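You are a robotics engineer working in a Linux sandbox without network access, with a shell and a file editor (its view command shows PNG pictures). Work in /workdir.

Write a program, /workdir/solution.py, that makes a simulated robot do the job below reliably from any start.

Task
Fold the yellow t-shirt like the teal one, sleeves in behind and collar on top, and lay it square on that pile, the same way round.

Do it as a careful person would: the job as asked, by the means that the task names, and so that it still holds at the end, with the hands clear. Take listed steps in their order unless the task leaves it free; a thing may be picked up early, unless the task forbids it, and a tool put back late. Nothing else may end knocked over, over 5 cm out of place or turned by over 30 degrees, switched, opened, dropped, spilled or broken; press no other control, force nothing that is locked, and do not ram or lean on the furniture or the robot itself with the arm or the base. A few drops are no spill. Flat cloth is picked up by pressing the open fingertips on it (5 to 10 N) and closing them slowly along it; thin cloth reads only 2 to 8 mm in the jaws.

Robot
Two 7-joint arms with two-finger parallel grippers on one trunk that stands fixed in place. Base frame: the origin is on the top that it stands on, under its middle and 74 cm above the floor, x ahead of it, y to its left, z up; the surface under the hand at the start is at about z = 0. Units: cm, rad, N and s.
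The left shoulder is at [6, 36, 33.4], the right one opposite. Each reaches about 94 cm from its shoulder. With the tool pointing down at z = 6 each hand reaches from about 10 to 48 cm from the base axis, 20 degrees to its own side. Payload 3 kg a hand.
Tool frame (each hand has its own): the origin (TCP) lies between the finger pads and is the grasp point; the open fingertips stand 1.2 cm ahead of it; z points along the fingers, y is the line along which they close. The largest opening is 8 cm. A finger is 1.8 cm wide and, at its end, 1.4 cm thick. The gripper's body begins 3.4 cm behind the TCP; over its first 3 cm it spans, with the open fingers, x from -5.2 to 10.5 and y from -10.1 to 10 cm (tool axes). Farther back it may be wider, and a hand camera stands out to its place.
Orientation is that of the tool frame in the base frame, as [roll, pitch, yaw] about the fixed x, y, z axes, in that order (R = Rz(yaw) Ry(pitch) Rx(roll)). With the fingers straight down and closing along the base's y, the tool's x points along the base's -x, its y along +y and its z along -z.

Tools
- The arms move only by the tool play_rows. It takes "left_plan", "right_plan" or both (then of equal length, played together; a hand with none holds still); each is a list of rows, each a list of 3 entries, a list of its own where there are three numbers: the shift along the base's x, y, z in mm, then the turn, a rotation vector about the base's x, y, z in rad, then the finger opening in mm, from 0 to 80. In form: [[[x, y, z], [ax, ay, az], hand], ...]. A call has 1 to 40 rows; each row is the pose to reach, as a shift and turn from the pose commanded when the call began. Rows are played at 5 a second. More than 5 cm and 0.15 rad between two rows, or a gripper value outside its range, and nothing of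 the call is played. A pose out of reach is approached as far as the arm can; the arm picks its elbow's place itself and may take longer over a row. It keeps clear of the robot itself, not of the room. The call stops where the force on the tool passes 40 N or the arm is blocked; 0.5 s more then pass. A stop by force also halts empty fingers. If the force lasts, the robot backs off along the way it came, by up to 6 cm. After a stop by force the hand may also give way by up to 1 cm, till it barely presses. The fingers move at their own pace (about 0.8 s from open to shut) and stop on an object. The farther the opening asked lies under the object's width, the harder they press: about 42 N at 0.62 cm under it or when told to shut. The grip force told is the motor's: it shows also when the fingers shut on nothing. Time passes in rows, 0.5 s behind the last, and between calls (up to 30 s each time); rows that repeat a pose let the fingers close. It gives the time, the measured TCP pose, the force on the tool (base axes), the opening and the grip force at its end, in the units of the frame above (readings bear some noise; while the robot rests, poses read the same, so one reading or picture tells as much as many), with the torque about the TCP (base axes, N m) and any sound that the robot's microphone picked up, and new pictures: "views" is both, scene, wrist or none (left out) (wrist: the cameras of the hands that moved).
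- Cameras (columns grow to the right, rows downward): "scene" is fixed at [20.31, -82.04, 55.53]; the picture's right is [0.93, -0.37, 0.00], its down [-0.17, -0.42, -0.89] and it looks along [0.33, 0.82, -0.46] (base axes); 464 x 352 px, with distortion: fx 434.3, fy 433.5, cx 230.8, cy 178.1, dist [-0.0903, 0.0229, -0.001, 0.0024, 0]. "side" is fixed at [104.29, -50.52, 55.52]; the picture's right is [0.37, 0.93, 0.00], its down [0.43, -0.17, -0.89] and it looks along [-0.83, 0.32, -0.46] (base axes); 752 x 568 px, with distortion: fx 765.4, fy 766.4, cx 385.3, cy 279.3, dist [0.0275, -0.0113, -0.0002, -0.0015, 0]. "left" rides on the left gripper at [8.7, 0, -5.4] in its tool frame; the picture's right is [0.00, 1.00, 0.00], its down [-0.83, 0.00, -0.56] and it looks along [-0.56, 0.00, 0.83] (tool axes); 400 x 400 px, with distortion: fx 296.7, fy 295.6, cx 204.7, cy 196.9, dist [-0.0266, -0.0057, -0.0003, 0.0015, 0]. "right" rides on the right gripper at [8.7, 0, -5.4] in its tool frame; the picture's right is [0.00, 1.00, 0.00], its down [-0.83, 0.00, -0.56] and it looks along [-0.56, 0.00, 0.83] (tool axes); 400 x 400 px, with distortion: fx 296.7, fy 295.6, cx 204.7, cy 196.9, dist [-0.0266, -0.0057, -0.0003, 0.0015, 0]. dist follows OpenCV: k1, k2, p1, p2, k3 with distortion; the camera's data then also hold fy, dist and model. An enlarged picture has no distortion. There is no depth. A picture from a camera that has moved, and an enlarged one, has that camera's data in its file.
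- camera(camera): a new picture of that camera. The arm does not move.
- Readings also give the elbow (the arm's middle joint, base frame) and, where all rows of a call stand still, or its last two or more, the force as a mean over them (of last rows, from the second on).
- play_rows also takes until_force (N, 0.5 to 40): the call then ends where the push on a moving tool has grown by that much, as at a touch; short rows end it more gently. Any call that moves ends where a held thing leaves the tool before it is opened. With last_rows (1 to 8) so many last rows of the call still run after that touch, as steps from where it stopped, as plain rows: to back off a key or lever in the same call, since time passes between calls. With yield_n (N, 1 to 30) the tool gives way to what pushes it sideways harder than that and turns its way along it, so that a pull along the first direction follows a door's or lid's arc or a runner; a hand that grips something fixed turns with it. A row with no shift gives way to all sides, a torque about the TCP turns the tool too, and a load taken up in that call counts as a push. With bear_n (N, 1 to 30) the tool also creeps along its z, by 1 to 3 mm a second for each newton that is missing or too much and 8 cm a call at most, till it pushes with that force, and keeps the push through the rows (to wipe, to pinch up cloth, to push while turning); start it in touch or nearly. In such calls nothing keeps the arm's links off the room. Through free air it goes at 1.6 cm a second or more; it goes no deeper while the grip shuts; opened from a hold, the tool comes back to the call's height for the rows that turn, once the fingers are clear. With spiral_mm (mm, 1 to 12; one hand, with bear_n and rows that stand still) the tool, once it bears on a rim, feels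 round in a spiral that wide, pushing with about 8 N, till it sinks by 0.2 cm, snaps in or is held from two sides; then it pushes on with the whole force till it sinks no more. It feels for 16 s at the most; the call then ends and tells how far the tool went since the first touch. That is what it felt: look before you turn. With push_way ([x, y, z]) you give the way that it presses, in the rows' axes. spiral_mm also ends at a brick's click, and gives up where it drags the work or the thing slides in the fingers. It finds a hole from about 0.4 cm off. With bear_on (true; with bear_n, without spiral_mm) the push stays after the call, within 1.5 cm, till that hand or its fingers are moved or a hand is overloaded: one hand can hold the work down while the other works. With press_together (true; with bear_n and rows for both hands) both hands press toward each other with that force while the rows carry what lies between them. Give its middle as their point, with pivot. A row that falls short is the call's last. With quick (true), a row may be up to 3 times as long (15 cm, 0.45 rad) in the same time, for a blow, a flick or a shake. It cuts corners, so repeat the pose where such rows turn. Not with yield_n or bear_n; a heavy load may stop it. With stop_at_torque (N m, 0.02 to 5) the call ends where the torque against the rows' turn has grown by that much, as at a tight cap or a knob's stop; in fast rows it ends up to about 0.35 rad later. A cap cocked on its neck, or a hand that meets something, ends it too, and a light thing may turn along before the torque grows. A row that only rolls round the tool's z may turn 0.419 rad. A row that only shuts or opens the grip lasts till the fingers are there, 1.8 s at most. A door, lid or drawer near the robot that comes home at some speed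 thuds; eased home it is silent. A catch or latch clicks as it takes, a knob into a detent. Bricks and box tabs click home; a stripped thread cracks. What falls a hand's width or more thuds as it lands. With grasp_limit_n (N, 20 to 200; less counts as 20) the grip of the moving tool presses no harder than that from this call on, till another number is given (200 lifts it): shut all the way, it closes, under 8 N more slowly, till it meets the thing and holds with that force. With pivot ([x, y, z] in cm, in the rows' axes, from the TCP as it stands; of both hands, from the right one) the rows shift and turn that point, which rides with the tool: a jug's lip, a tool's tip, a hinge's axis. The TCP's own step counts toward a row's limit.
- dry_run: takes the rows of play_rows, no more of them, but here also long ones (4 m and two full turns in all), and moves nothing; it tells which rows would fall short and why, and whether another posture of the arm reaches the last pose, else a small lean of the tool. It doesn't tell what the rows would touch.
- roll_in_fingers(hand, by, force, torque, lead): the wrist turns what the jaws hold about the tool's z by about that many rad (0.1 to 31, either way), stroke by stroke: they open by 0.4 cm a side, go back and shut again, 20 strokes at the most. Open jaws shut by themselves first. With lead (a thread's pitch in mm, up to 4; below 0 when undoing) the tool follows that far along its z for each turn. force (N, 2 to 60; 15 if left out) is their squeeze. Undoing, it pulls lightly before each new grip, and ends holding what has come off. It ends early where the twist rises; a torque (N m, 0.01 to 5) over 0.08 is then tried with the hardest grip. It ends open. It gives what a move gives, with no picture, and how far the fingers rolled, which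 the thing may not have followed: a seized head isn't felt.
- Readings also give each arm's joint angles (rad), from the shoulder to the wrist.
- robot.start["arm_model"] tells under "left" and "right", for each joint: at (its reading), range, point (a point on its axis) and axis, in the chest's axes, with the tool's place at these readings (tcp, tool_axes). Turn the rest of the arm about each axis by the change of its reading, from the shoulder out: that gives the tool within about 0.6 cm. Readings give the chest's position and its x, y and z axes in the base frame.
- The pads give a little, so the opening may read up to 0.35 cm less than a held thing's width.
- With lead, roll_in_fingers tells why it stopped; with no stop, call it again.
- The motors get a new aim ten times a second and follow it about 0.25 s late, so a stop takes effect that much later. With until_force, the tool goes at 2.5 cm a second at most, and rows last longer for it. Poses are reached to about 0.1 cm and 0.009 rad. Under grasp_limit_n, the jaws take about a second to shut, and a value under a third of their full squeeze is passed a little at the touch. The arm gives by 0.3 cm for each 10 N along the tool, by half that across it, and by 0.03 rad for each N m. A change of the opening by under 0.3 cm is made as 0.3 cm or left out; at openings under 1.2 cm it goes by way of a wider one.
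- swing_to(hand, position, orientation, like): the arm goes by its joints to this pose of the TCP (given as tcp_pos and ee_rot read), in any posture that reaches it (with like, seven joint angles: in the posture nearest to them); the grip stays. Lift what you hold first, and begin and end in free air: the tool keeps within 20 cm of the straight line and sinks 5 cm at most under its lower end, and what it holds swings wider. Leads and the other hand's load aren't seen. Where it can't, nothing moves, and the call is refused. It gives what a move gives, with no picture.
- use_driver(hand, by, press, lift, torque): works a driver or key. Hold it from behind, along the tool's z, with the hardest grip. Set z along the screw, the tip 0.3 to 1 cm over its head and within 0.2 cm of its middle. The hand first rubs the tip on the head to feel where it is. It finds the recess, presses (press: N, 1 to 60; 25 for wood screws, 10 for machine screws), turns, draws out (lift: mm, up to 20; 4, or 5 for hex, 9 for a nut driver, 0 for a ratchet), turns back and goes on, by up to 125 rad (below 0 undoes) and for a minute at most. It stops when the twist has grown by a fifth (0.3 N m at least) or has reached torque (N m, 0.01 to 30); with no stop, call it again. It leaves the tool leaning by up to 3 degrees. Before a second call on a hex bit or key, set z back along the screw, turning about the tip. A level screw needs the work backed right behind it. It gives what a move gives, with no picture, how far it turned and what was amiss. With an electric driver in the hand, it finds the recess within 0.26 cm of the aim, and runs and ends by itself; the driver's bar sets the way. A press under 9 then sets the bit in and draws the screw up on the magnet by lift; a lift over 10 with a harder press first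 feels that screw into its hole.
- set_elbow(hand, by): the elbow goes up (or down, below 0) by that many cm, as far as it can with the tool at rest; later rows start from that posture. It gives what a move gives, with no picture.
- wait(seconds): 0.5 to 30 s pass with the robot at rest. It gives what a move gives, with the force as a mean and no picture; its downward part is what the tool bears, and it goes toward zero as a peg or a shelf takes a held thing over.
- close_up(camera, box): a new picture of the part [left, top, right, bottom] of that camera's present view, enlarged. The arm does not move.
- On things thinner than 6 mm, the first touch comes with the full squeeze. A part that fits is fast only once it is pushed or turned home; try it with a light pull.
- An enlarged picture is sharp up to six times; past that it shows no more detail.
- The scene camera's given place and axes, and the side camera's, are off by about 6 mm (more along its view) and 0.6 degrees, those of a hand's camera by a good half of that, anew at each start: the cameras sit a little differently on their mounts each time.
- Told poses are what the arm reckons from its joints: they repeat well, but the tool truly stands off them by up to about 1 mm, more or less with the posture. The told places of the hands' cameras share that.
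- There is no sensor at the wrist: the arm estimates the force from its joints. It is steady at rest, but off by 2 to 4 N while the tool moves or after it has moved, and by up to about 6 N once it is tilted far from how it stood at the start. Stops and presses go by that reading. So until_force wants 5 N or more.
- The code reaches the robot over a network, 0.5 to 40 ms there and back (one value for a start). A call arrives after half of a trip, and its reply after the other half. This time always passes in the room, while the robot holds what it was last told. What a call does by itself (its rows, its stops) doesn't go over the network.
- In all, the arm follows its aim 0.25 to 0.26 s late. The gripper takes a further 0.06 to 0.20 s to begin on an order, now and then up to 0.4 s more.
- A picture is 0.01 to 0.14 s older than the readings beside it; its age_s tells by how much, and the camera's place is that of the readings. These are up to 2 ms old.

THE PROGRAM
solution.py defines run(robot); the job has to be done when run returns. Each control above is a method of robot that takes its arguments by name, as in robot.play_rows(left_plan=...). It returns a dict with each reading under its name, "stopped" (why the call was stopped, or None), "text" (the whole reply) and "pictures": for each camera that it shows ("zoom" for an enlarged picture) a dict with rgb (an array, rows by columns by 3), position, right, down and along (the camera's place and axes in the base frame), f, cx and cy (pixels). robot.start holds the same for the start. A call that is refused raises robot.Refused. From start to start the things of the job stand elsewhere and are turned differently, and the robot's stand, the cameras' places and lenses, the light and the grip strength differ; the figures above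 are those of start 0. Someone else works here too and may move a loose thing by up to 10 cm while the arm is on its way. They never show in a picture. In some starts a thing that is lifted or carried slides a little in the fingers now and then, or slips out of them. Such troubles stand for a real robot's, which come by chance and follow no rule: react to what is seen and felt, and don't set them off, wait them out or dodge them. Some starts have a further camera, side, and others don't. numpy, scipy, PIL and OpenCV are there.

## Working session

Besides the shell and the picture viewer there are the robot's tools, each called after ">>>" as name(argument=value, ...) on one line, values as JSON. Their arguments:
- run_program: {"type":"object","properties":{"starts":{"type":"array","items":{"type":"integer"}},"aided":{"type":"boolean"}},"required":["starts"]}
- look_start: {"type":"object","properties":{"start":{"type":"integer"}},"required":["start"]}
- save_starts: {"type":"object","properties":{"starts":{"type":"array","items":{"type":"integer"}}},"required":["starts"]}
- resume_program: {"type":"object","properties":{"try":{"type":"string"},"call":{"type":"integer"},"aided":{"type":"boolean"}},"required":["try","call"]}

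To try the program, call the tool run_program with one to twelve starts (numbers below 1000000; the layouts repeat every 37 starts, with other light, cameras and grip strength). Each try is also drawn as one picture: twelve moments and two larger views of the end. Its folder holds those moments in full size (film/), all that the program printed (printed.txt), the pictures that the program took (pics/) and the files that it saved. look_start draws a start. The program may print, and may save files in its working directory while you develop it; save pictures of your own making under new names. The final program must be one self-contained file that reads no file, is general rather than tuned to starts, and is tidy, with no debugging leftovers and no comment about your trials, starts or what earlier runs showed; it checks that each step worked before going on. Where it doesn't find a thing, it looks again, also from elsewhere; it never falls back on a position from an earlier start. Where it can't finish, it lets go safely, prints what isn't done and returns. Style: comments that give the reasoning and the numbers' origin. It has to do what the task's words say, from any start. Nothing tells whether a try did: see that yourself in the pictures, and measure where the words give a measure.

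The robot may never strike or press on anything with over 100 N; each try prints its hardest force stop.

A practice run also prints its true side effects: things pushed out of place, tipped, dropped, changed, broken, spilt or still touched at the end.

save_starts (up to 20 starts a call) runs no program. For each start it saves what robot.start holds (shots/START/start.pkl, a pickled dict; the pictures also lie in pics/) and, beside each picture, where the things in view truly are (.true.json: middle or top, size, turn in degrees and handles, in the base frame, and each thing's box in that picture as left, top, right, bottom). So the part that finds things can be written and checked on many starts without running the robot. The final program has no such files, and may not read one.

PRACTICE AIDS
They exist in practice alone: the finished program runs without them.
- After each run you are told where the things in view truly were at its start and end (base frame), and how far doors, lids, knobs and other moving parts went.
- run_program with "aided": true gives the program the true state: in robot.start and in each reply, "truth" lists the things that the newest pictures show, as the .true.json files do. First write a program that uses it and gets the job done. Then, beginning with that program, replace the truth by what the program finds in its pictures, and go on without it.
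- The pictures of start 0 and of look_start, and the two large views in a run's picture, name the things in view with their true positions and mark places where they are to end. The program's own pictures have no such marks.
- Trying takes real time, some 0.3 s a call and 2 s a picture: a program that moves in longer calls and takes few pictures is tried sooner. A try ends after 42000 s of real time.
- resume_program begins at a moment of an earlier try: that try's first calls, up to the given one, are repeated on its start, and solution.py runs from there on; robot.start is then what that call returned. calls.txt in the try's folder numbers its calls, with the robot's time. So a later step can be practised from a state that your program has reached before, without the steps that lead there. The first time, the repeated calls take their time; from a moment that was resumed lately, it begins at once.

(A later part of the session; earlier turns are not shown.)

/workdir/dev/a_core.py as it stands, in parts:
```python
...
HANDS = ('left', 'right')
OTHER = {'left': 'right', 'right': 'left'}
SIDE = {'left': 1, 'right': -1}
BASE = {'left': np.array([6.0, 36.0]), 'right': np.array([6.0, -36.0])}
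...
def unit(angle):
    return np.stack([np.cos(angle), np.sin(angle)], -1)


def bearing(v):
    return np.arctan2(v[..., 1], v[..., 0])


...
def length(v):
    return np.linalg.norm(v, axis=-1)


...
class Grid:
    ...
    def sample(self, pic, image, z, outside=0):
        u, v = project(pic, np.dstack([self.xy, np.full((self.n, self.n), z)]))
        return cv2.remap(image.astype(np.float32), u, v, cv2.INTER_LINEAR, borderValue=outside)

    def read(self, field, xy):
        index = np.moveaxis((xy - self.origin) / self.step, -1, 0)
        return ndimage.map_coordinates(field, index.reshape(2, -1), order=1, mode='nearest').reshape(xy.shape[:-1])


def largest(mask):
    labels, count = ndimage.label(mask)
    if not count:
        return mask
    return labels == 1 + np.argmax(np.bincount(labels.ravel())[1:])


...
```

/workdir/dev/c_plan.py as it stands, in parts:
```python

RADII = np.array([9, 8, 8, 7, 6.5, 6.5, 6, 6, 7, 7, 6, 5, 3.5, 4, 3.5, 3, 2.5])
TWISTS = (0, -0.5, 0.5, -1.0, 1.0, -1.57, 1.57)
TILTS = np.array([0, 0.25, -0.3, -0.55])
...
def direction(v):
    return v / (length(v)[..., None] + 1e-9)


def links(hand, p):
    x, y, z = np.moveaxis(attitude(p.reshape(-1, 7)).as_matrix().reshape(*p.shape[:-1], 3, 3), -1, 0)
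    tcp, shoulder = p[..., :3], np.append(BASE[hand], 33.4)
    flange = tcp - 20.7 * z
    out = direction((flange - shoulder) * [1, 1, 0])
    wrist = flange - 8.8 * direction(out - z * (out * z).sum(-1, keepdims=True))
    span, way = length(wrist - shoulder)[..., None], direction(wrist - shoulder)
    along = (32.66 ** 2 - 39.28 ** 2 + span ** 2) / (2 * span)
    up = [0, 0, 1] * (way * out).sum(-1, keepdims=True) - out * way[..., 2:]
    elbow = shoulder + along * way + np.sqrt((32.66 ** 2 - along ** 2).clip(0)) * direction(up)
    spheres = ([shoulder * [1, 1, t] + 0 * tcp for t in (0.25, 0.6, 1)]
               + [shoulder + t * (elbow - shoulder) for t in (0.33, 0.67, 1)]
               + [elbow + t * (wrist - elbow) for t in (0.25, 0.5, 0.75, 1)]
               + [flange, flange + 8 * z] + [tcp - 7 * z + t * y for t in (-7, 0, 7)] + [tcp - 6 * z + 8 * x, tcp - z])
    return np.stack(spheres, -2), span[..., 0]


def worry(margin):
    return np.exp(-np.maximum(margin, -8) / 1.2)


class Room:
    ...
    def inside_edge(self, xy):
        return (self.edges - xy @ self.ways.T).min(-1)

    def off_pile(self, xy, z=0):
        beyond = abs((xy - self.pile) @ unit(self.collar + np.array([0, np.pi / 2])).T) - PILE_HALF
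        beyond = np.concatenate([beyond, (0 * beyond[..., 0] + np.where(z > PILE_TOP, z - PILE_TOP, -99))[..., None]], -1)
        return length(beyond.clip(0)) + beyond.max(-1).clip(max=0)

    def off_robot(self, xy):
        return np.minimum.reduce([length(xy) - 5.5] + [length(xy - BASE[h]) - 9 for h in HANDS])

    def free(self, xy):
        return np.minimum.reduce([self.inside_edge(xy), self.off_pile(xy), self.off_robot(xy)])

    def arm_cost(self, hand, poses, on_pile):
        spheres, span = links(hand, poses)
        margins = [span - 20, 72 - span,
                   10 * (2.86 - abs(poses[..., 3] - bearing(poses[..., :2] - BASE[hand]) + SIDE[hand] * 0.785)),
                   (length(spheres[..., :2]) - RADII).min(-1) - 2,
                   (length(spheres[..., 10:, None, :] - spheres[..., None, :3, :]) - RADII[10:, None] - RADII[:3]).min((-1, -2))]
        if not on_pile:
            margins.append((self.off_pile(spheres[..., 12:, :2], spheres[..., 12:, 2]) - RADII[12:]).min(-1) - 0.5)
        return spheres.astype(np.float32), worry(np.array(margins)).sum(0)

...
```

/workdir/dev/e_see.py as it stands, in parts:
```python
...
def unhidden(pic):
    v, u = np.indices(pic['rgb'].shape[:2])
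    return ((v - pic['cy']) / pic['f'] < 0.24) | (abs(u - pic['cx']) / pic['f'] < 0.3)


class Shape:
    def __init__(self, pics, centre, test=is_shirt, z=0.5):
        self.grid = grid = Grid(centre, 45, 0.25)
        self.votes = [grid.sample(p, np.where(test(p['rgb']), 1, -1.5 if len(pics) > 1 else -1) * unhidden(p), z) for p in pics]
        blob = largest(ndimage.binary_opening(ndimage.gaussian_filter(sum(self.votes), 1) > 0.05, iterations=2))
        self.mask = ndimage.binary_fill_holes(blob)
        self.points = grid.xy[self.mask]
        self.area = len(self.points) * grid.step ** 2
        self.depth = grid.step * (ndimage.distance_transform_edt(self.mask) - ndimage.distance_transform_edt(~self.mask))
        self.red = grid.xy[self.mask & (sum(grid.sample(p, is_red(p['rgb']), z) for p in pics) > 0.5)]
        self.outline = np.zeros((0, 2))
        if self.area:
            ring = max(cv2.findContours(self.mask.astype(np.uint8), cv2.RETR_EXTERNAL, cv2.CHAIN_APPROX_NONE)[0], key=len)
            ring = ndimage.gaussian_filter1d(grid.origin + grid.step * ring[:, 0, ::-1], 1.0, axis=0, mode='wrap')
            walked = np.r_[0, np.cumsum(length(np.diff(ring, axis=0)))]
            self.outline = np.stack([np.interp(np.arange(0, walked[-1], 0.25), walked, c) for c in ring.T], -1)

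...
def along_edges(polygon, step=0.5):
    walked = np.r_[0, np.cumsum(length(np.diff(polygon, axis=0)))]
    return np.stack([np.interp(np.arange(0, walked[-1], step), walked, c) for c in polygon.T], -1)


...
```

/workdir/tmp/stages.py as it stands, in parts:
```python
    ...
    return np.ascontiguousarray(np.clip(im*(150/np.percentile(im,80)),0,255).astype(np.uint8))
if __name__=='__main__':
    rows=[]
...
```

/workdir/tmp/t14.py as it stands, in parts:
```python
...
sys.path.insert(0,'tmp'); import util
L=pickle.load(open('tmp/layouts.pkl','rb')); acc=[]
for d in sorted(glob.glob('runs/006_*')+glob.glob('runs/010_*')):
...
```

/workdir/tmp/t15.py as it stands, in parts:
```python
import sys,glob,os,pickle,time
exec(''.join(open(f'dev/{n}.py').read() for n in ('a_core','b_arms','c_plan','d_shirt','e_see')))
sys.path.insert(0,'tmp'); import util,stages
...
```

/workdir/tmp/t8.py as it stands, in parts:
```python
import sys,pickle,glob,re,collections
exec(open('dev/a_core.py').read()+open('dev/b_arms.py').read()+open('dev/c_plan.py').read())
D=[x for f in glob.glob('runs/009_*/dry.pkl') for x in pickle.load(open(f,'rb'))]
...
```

View /workdir/tmp/a.png

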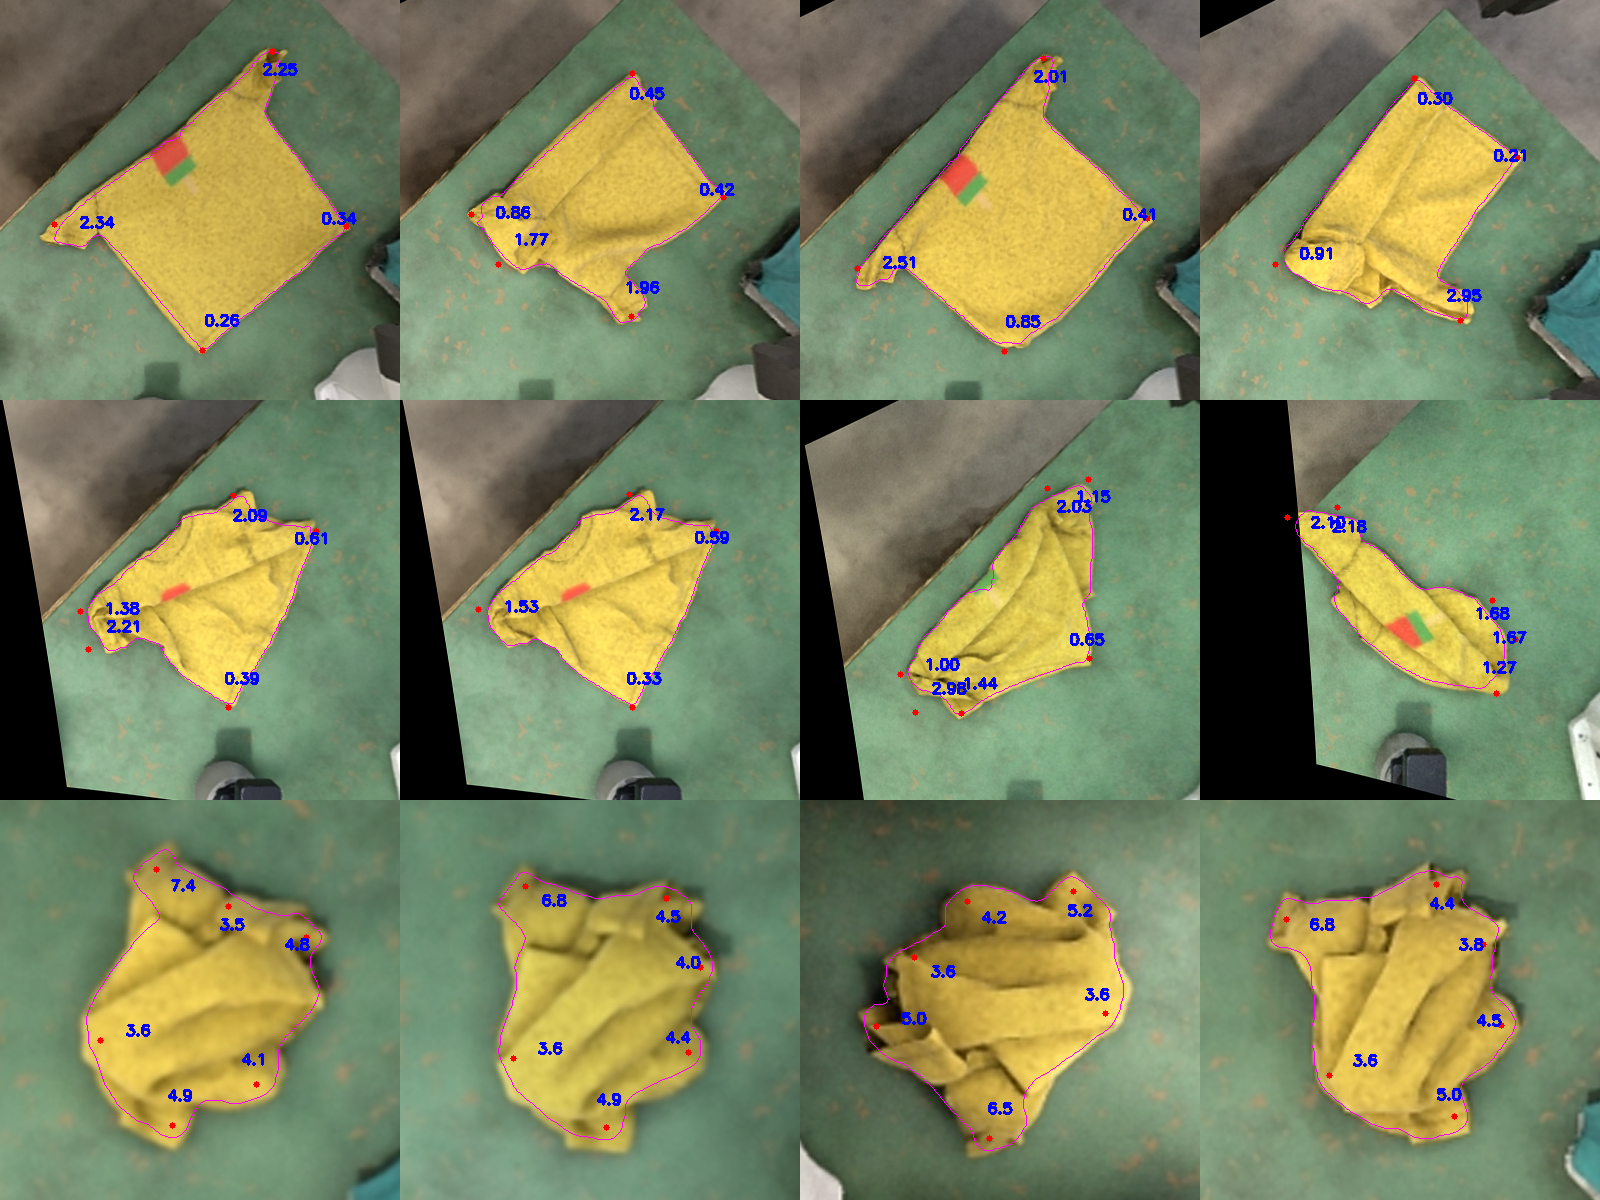

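```bash
cd /workdir; python3 - <<'E'
s=open('dev/e_see.py').read()
a=s.index("        self.votes ="); b=s.index("        self.red =")
s=s[:a]+"""        depths = []
        for pic in pics:
            vote = grid.sample(pic, np.where(test(pic['rgb']), 1, -1) * unhidden(pic), z)
            seen = abs(vote) > 1e-3
            if (vote > 0).any():
                nearest = ndimage.distance_transform_edt(~seen, return_distances=False, return_indices=True)
                blob = ndimage.binary_fill_holes(ndimage.binary_opening(vote[tuple(nearest)] > 0, iterations=2))
                depths.append(np.where(ndimage.binary_closing(seen), signed_distance(blob) * grid.step, np.nan))
        low, high = (how.reduce(depths + [np.full_like(grid.xy[..., 0], np.nan)]) for how in (np.fmin, np.fmax))
        both = np.nan_to_num(low + np.minimum(high - low, 0.8) / 2, nan=-1)
        self.mask = ndimage.binary_fill_holes(largest(ndimage.gaussian_filter(both, 1) > 0))
        self.points = grid.xy[self.mask]
        self.area = len(self.points) * grid.step ** 2
        self.depth = signed_distance(self.mask) * grid.step
"""+s[b:]
s=s.replace("class Shape:","""def signed_distance(mask):
    return np.where(mask, ndimage.distance_transform_edt(mask) - 0.5, 0.5 - ndimage.distance_transform_edt(~mask))


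class Shape:""")
open('dev/e_see.py','w').write(s)

s=open('dev/c_plan.py').read()
s=s.replace("RADII = np.array([9, 8, 8, 7, 6.5, 6.5, 6, 6, 7, 7, 6, 5, 3.5, 4, 3.5, 3, 2.5])","RADII = np.array([9, 8, 8, 7, 6.5, 6.5, 6, 6, 7, 7, 6, 5, 4, 5.3, 4, 3, 2.5], np.float32)")
s=s.replace("[tcp - 7 * z + t * y for t in (-7, 0, 7)]","[tcp - 7 * z + t * y for t in (-6.5, 0, 6.5)]")
a=s.index("    def arm_cost")
s=s[:a]+'''    def over_pile(self, spheres):
        return (self.off_pile(spheres[..., 12:, :2], spheres[..., 12:, 2]) - RADII[12:].clip(max=3.5)).min(-1)

    def arm_cost(self, hand, poses, on_pile=False):
        spheres, span = links(hand, poses)
        margins = [span - 20, 72 - span,
                   10 * (2.86 - abs(poses[..., 3] - bearing(poses[..., :2] - BASE[hand]) + SIDE[hand] * 0.785)),
                   (length(spheres[..., :2]) - RADII).min(-1) - 1.5,
                   (length(spheres[..., 10:, None, :] - spheres[..., None, :3, :]) - RADII[10:, None] - RADII[:3]).min((-1, -2)) + 0.5]
        if not on_pile:
            margins.append(self.over_pile(spheres) - 0.5)
        return spheres.astype(np.float32), worry(np.array(margins)).sum(0)

    def plan(self, tracks, twists=TWISTS, twist_cost=0.15, tilts=TILTS, on_pile=False):
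        poses, spheres, cost = {}, {}, {}
        for hand, track in tracks.items():
            track = np.asarray(track, float)
            if track.shape[1] == 7:
                poses[hand], extra = track[:, None, None], 0
            else:
                yaw = np.unwrap(track[:, 3])[:, None] + twists
                yaw -= 2 * np.pi * np.rint((yaw - bearing(track[:, :2] - BASE[hand])[:, None] + SIDE[hand] * 0.785).mean(0) / (2 * np.pi))
                p = poses[hand] = np.zeros((*yaw.shape, len(tilts), 7))
                p[..., :3], p[..., 3] = track[:, None, None, :3], yaw[..., None]
                p[..., 4:6] = unit(p[..., 3]) * np.array(tilts)[:, None]
                p[..., :2] -= 1.2 * p[..., 4:6]
                extra = twist_cost * np.abs(twists)[:, None] + 0.2 * np.abs(tilts)
            spheres[hand], cost[hand] = self.arm_cost(hand, poses[hand], on_pile)
            cost[hand] = cost[hand] + extra
        a, b = (spheres[h].reshape(len(spheres[h]), -1, 3) for h in HANDS)
        apart = np.sqrt(abs((a * a).sum(-1)[:, :, None] + (b * b).sum(-1)[:, None] - 2 * a @ b.transpose(0, 2, 1)))
        apart = apart.reshape(-1, *spheres['left'].shape[1:4], *spheres['right'].shape[1:4])
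        gap = ((apart - RADII[:, None, None, None]).min(3) - RADII).min(-1)
        total = worry(gap) + cost['left'][..., None, None] + cost['right'][:, None, None]
        each = total.min((2, 4))
        overall = (each.mean(0) + each.max(0)) / 2
        i, j = np.unravel_index(overall.argmin(), overall.shape)
        chosen = total[:, i, :, j]
        ti, tj = np.unravel_index(chosen.reshape(len(chosen), -1).argmin(1), chosen.shape[1:])
        every = np.arange(len(chosen))
        pick = lambda h, twist, tilt: poses[h][every % len(poses[h]), twist, tilt]
        return overall[i, j], dict(left=pick('left', i, ti), right=pick('right', j, tj))


def gaps(a, b, first=0):
    return (length(a[..., first:, None, :] - b[..., None, first:, :]) - RADII[first:, None] - RADII[first:]).min((-1, -2))


def reach_cost(hand, points):
    xy = points[..., :2]
    radius = length(xy - BASE[hand])
    farthest = 8.8 + np.sqrt(72 ** 2 - (points[..., 2] - 12.7) ** 2)
    return worry(radius - 19) + worry(farthest - radius) + worry(length(xy) - 14) + worry(length(xy - BASE[OTHER[hand]]) - 20)
'''
open('dev/c_plan.py','w').write(s)
E
cat > dev/d_shirt.py <<'E'


FOLD = 9.45
SHOULDER = np.array([FOLD, -3.2])
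SLEEVE = np.array([23.0, -11.3])
HEM = np.array([15.0, -41.7])
HALF_OUTLINE = np.array([(0, -1.2), (3, -0.9), (5.3, 0), (14, -4), (24, -11), (20, -18.5), (15.8, -16.5), (16.3, -43), (0, -43)])


class Frame:
    def __init__(self, origin, angle, sign=1):
        self.origin, self.angle, self.sign = np.asarray(origin, float), angle, sign
        self.axes = np.array([sign * unit(angle - np.pi / 2), unit(angle)])

    def __call__(self, points):
        points = np.array(points, float)
        points[..., :2] = self.origin + points[..., :2] @ self.axes
        return points

    def local(self, xy):
        return (xy - self.origin) @ self.axes.T


def facing(first, a, b):
    """Tracks for two hands at points a and b (rows of x, y, z); hand `first` is at a."""
    a, b = np.broadcast_arrays(np.asarray(a, float), np.asarray(b, float))
    way = bearing(b - a)
    return {first: np.c_[a, way], OTHER[first]: np.c_[b, way + np.pi]}


def patch(xs, ys):
    return np.array([(x, y) for x in xs for y in ys], float)


class Lay:
    """a, b: tracks; bare: (points, margin); loose: points; later: pairs of tracks by the same hands; free: by either"""

    def __init__(self, a, b, bare, loose, later=(), either=(), cost=0.0, signs=(1,)):
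        self.a, self.b = np.array(a, float), np.array(b, float)
        self.bare, self.loose, self.later, self.either, self.cost, self.signs = bare, loose, later, either, cost, signs


def cone_lay(drag):
    return Lay([(0, 4 - drag, 51), (0, 37, 22)], [(0, -12, 75), (0, 0, 1.5)], [(patch((-4, 4), (-4, 8)), 2)], patch((-6, 6), (15, 30)))


def drag_lay(span, drop, drag, spots, bare):
    run = drop - 5 + drag
    rows = np.array([(0, -run, drop + 2), (0, -0.45 * run, 0.5 * drop + 3), (0, 0, 11)])
    a, b = rows + [span / 2, 0, 0], rows - [span / 2, 0, 0]
    later = [([(x, y, 1.5)], b[-1:]) if key == 'a' else (a[-1:], [(x, y, 1.5)]) for key, x, y in spots]
    return Lay(a, b, [(bare, 2)], patch((-14, 0, 14), (-20, -10)), later, cost=0.06 * (18 - drag), signs=(1, -1))


def side_tracks(drag, fold=True):
    out = []
    for x, y in (SHOULDER, HEM):
        rows = [(x - 33 - drag, y, 35), (x - 16 - drag / 2, y, 19), (x - 5, y, 6.5)]
        flap = x - FOLD
        if fold and flap:
            rows += [(x - 0.3 * flap, y, 4.5), (FOLD, y, 6.3), (FOLD - flap, y, 2.5)]
        else:
            rows += [(x, y, 2.6)] * 3
        out.append(np.array(rows))
    return out


def far_tracks(points=(SLEEVE, HEM)):
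    return [np.array([(-FOLD - (x - FOLD) * across, y, 1.5 + (x - FOLD) * up + end) for across, up, end in
                      ((1, 0, 0), (0.7, 0.6, 0), (0, 0.85, 0), (-1, 0, 1.2))]) for x, y in points]


def half_tracks():
    return [np.array([(x, -3, 1.5), (x, -22, 19), (x, -42, 3)]) for x in (7.8, -7.8)]


def side_lay(drag):
    return Lay(*side_tracks(drag), [(patch((-FOLD, 0, FOLD), np.linspace(-43, 0, 9)), 0.5), (np.array([SLEEVE, HEM]) * [-1, 1], 1.5)],
               patch([-16.3], np.linspace(-43, -5, 4)), [far_tracks()], [half_tracks()], 0.06 * (12 - drag), (1, -1))


def places(room, lays, hands=HANDS, count=24):
    spots = patch(np.arange(10, 66, 2.0), np.arange(-44, 45, 2.0))
    spots = spots[room.free(spots) > 3]
    found = []
    for lay in lays:
        middle = lay.bare[0][0].mean(0)
        for angle in np.radians(np.arange(0, 360, 10)):
            for sign in lay.signs:
                turned = Frame((0, 0), angle, sign)
                origins = spots - turned(middle)
                cost = lay.cost + sum(worry(room.free(origins[:, None] + turned(points)).min(1) - margin) for points, margin in lay.bare)
                near = cost < 6
                if not near.any():
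                    continue
                origins, cost = np.c_[origins[near], np.zeros(near.sum())][:, None], cost[near]
                cost += 0.2 * worry(room.free(origins[..., :2] + turned(lay.loose)).min(1) / 4)
                for hand in hands:
                    if direction(turned(lay.a[-1] - lay.b[-1])[:2])[1] * SIDE[hand] < -0.45:
                        continue
                    total = cost.copy()
                    for a, b in [(lay.a, lay.b), *lay.later]:
                        total += (reach_cost(hand, origins + turned(a)) + reach_cost(OTHER[hand], origins + turned(b))).max(1) / 2
                    for a, b in lay.either:
                        total += np.minimum(*((reach_cost(h, origins + turned(a)) + reach_cost(OTHER[h], origins + turned(b))).max(1) for h in HANDS)) / 2
                    found += [(total[i], cost[i], Frame(origins[i, 0, :2], angle, sign), hand, lay) for i in np.argsort(total)[:3:2]]
    rated = []
    for _, cost, frame, hand, lay in sorted(found, key=lambda f: f[0])[:count]:
        parts = [room.plan(facing(hand, frame(a), frame(b)))[0] for a, b in [(lay.a, lay.b), *lay.later]]
        parts += [min(room.plan(facing(h, frame(a), frame(b)))[0] for h in HANDS) for a, b in lay.either]
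        rated.append((cost + sum(parts), cost + sum(parts[1:]), frame, hand, lay, parts))
    return sorted(rated, key=lambda r: r[0])
E
cat > tmp/t10.py <<'E'
import sys,pickle,time
exec(''.join(open(f'dev/{n}.py').read() for n in ('a_core','b_arms','c_plan','d_shirt','e_see')))
L=pickle.load(open('tmp/layouts.pkl','rb'))
L[25].update(ways=L[26]['ways'],edges=L[26]['edges'])
def room_of(s):
    l=L[s]; e=l['edges'].copy()
    if s==21: e[2]=5
    elif l['pile'][1]<0: e[1]=120-e[3]
    else: e[2]=120-e[0]
    return Room(l['ways'],e,l['pile'],l['collar'])
px=lambda p:np.int32(np.c_[(55-p[:,1])*3,(85-p[:,0])*3])
def draw(room,rs,lab):
    g=np.stack(np.meshgrid(np.arange(85,-15,-1/3),np.arange(55,-70,-1/3),indexing='ij'),-1)
    im=np.zeros((*g.shape[:2],3),np.uint8); im[room.inside_edge(g)>0]=(80,120,80); im[room.off_pile(g)<0]=(160,160,0); im[room.off_robot(g)<0]=230
    for r,c in zip(rs,[(0,255,255),(0,100,255),(255,0,255)]):
        f,h,lay=r[2:5]
        for t,hh in ((lay.a,h),(lay.b,OTHER[h])):
            cv2.polylines(im,[px(f(t))],False,c,1); cv2.putText(im,hh[0].upper(),tuple(px(f(t))[-1]),0,0.5,c,2)
        for p,m in lay.bare:
            for q in px(f(p)): cv2.circle(im,tuple(q),2,c,-1)
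    cv2.putText(im,lab+' '+' '.join(f'{r[0]:.2f}' for r in rs),(5,15),0,0.5,(255,255,255)); return im
if __name__=='__main__':
    ims=[]
    for s in map(int,sys.argv[1:]):
        room=room_of(s); t=time.time()
        D=(6,12,18)
        R=[places(room,[cone_lay(0)],['left' if L[s]['heap']['centre'][1]>0 else 'right']),
           places(room,[drag_lay(43,32,d,[('a',15,-26),('b',-15,-26)],patch((-15,0,15),(-27,-20))) for d in D]),
           places(room,[drag_lay(31,45,d,[('a',-15,-27)],patch([-15],(-30,-22))) for d in D]),
           places(room,[drag_lay(30,42,d,[('a',-9.45,-35)],patch((-10,0,10),(-38,-28))) for d in D]),
           places(room,[side_lay(d) for d in (3,8,12)],count=40)]
        print(s,round(time.time()-t,1),[np.round([r[0][0],*r[0][5]],1).tolist()+[round(r[0][4].cost/.06)] for r in R])
        for k,r in enumerate(R):
            way=lambda x:(x[2].axes[0 if k==4 else 1]@direction(x[2](x[4].bare[0][0].mean(0))-[0,0]))>0
            ims.append(draw(room,r[:1]+[x for x in r if way(x)!=way(r[0])][:1],str(s)))
    cv2.imwrite('tmp/a.png',np.vstack([np.hstack(ims[i:i+5]) for i in range(0,len(ims),5)]))
E
python3 tmp/t10.py 0 4 2 13 5
```

```text
0 15.1 [[0.0, 0.0, 0], [0.1, 0.0, 0.0, 0.0, 0], [0.1, 0.1, 0.0, 0], [0.2, 0.0, 0.0, 0], [0.4, 0.1, 0.0, 0.2, 0]]
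4 9.9 [[0.0, 0.0, 0], [0.1, 0.0, 0.0, 0.0, 0], [0.1, 0.1, 0.0, 0], [0.2, 0.1, 0.0, 0], [0.4, 0.1, 0.0, 0.2, 0]]
2 14.0 [[0.2, 0.1, 0], [1.5, 0.6, 0.0, 0.2, 6], [0.3, 0.1, 0.0, 0], [0.5, 0.1, 0.0, 0], [3.3, 0.5, 1.2, 1.0, 0]]
13 11.7 [[0.2, 0.1, 0], [1.6, 0.8, 0.2, 0.2, 0], [0.2, 0.1, 0.0, 0], [0.4, 0.1, 0.0, 0], [2.6, 0.6, 0.5, 0.9, 0]]
5 11.0 [[0.0, 0.0, 0], [0.7, 0.4, 0.1, 0.0, 0], [0.3, 0.1, 0.1, 0], [0.2, 0.1, 0.0, 0], [2.2, 0.6, 0.3, 0.8, 4]]
```

View /workdir/tmp/a.png

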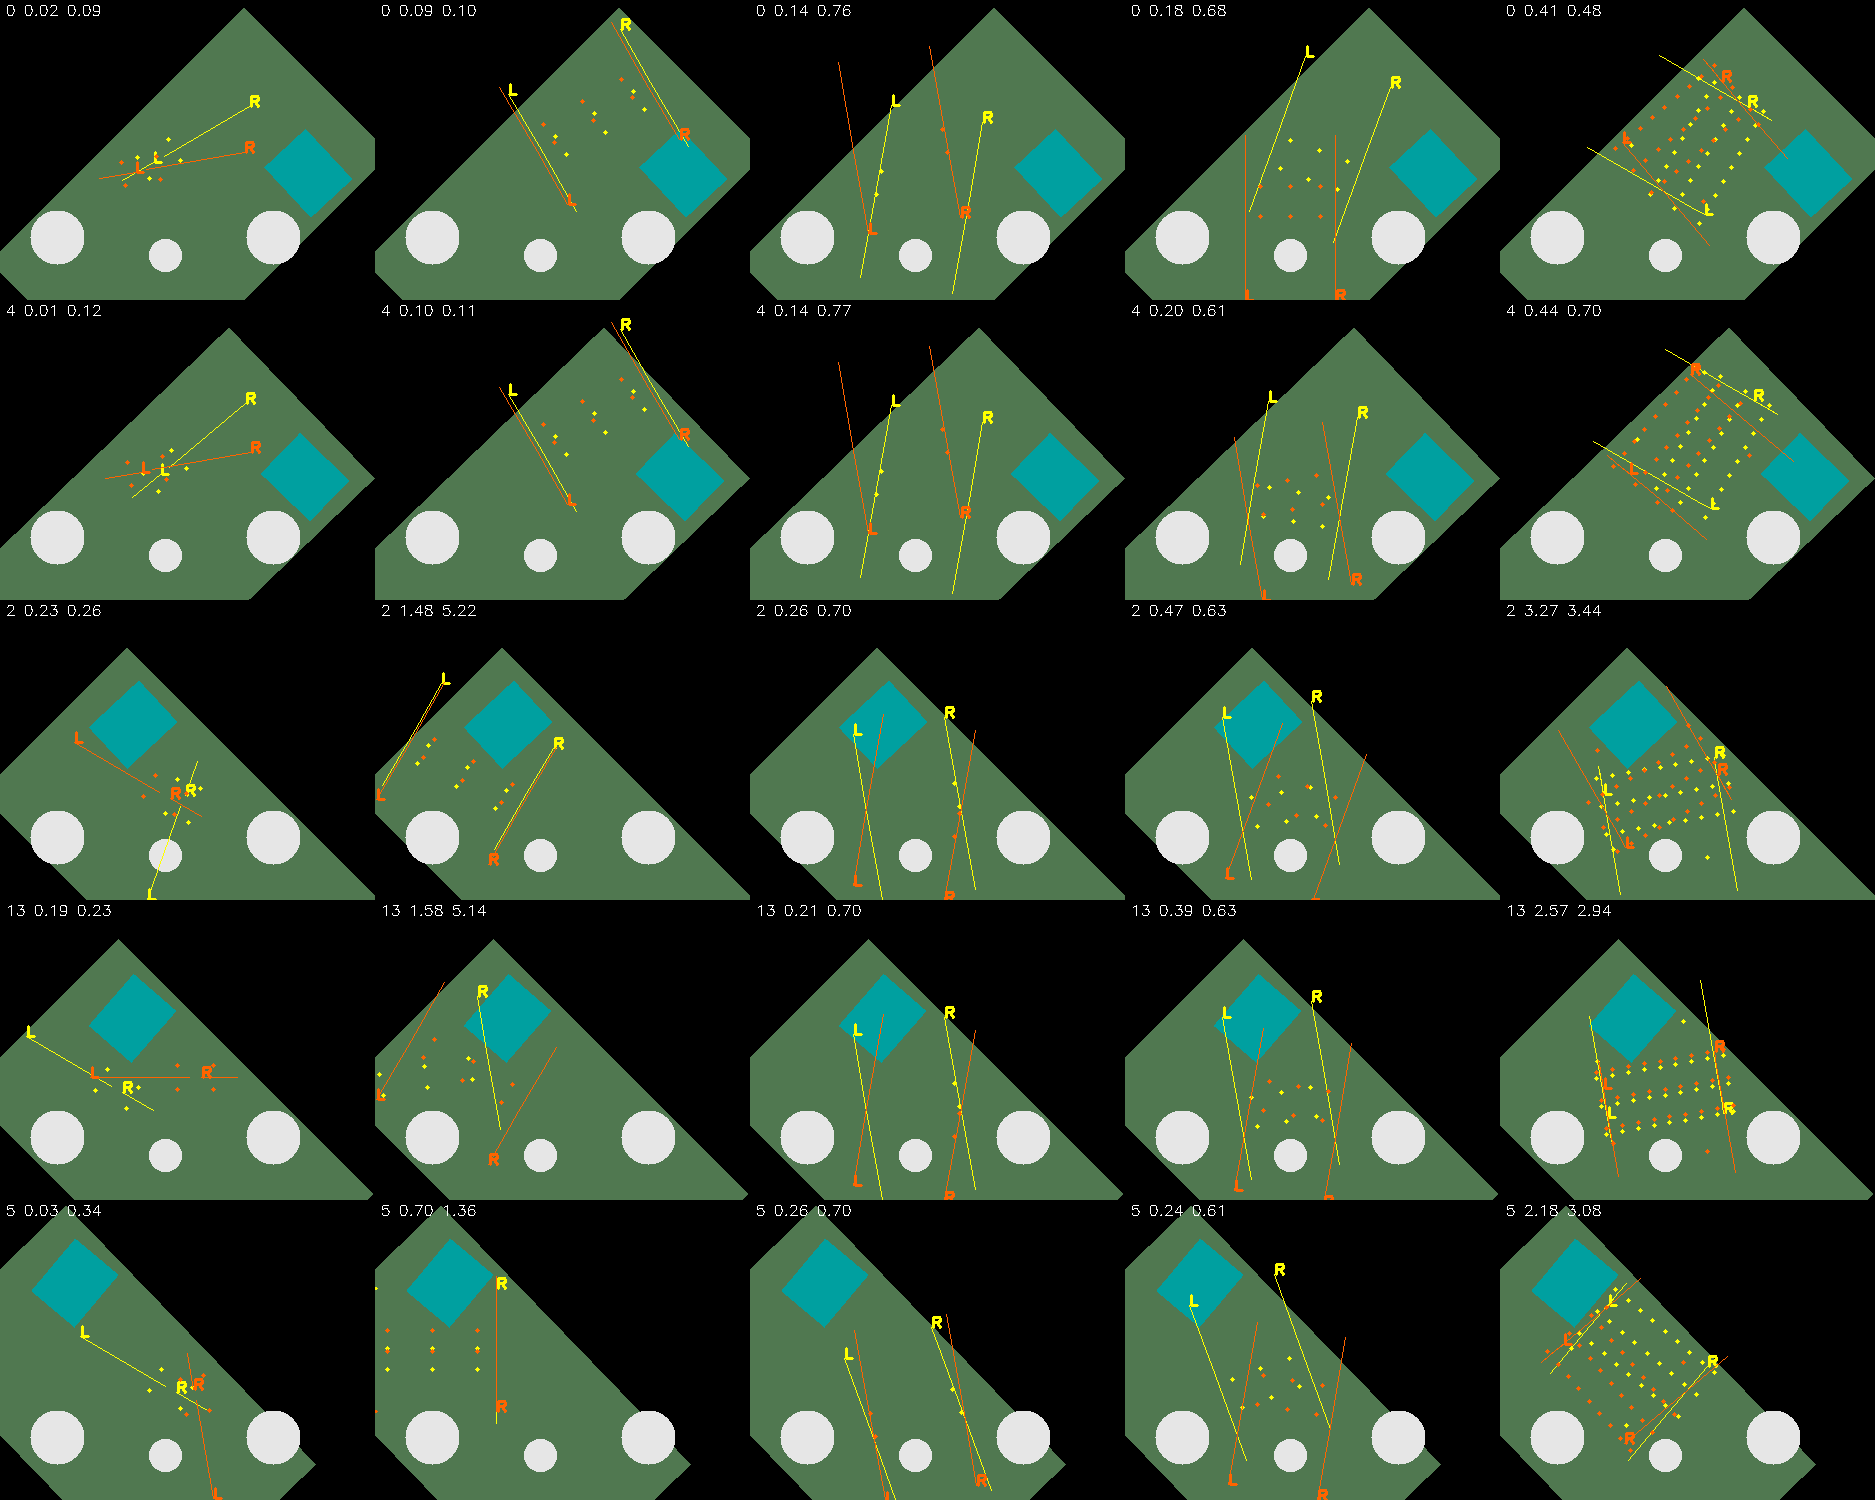

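```bash
cd /workdir; python3 - <<'E'
s=open('dev/d_shirt.py').read()
s=s.replace("""class Lay:
""","""def swept(a, b):
    ends = along_edges(np.c_[np.broadcast_arrays(a[:, :2], b[:, :2])], 7)
    return np.linspace(ends[:, :2], ends[:, 2:], 7).reshape(-1, 2)


class Lay:
""")
s=s.replace("""        self.bare, self.loose,""","""        self.swept = swept(self.a, self.b)
        self.bare, self.loose,""")
s=s.replace("""                cost += 0.2 * worry(room.free(origins[..., :2] + turned(lay.loose)).min(1) / 4)
""","""                cost += 0.2 * worry(room.free(origins[..., :2] + turned(lay.loose)).min(1) / 4)
                cost += worry(room.off_robot(origins[..., :2] + turned(lay.swept)).min(1) - 1)
                cost += 0.3 * worry(room.inside_edge(origins[..., :2] + turned([lay.a[-1, :2], lay.b[-1, :2]])).min(1) / 4 + 3)
""")
open('dev/d_shirt.py','w').write(s)
s=open('dev/e_see.py').read()
s=s.replace("""    return np.stack([np.interp(np.arange(0, walked[-1], step), walked, c) for c in polygon.T], -1)""","""    return np.stack([np.interp(np.linspace(0, walked[-1], int(walked[-1] / step) + 2), walked, c) for c in polygon.T], -1)""")
open('dev/e_see.py','w').write(s)
E
python3 tmp/t10.py 0 4 2 13 5
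```

```text
0 20.1 [[0.0, 0.0, 0], [0.1, 0.0, 0.0, 0.0, 0], [0.3, 0.2, 0.0, 0], [0.2, 0.1, 0.0, 0], [0.4, 0.1, 0.0, 0.2, 0]]
4 13.9 [[0.0, 0.0, 0], [0.1, 0.0, 0.0, 0.0, 0], [0.4, 0.2, 0.0, 0], [0.3, 0.1, 0.0, 0], [0.4, 0.1, 0.0, 0.2, 0]]
2 14.0 [[0.3, 0.0, 0], [1.4, 0.1, 0.1, 0.0, 12], [0.9, 0.2, 0.0, 0], [1.1, 0.2, 0.2, 0], [3.6, 0.7, 0.7, 1.4, 0]]
13 15.1 [[0.2, 0.1, 0], [1.3, 0.1, 0.0, 0.1, 12], [0.9, 0.2, 0.1, 0], [1.1, 0.2, 0.2, 0], [2.6, 0.6, 0.5, 0.9, 0]]
5 13.8 [[0.0, 0.0, 0], [0.7, 0.0, 0.0, 0.0, 6], [0.5, 0.3, 0.1, 0], [0.4, 0.2, 0.0, 0], [2.3, 0.5, 0.6, 0.4, 4]]
```

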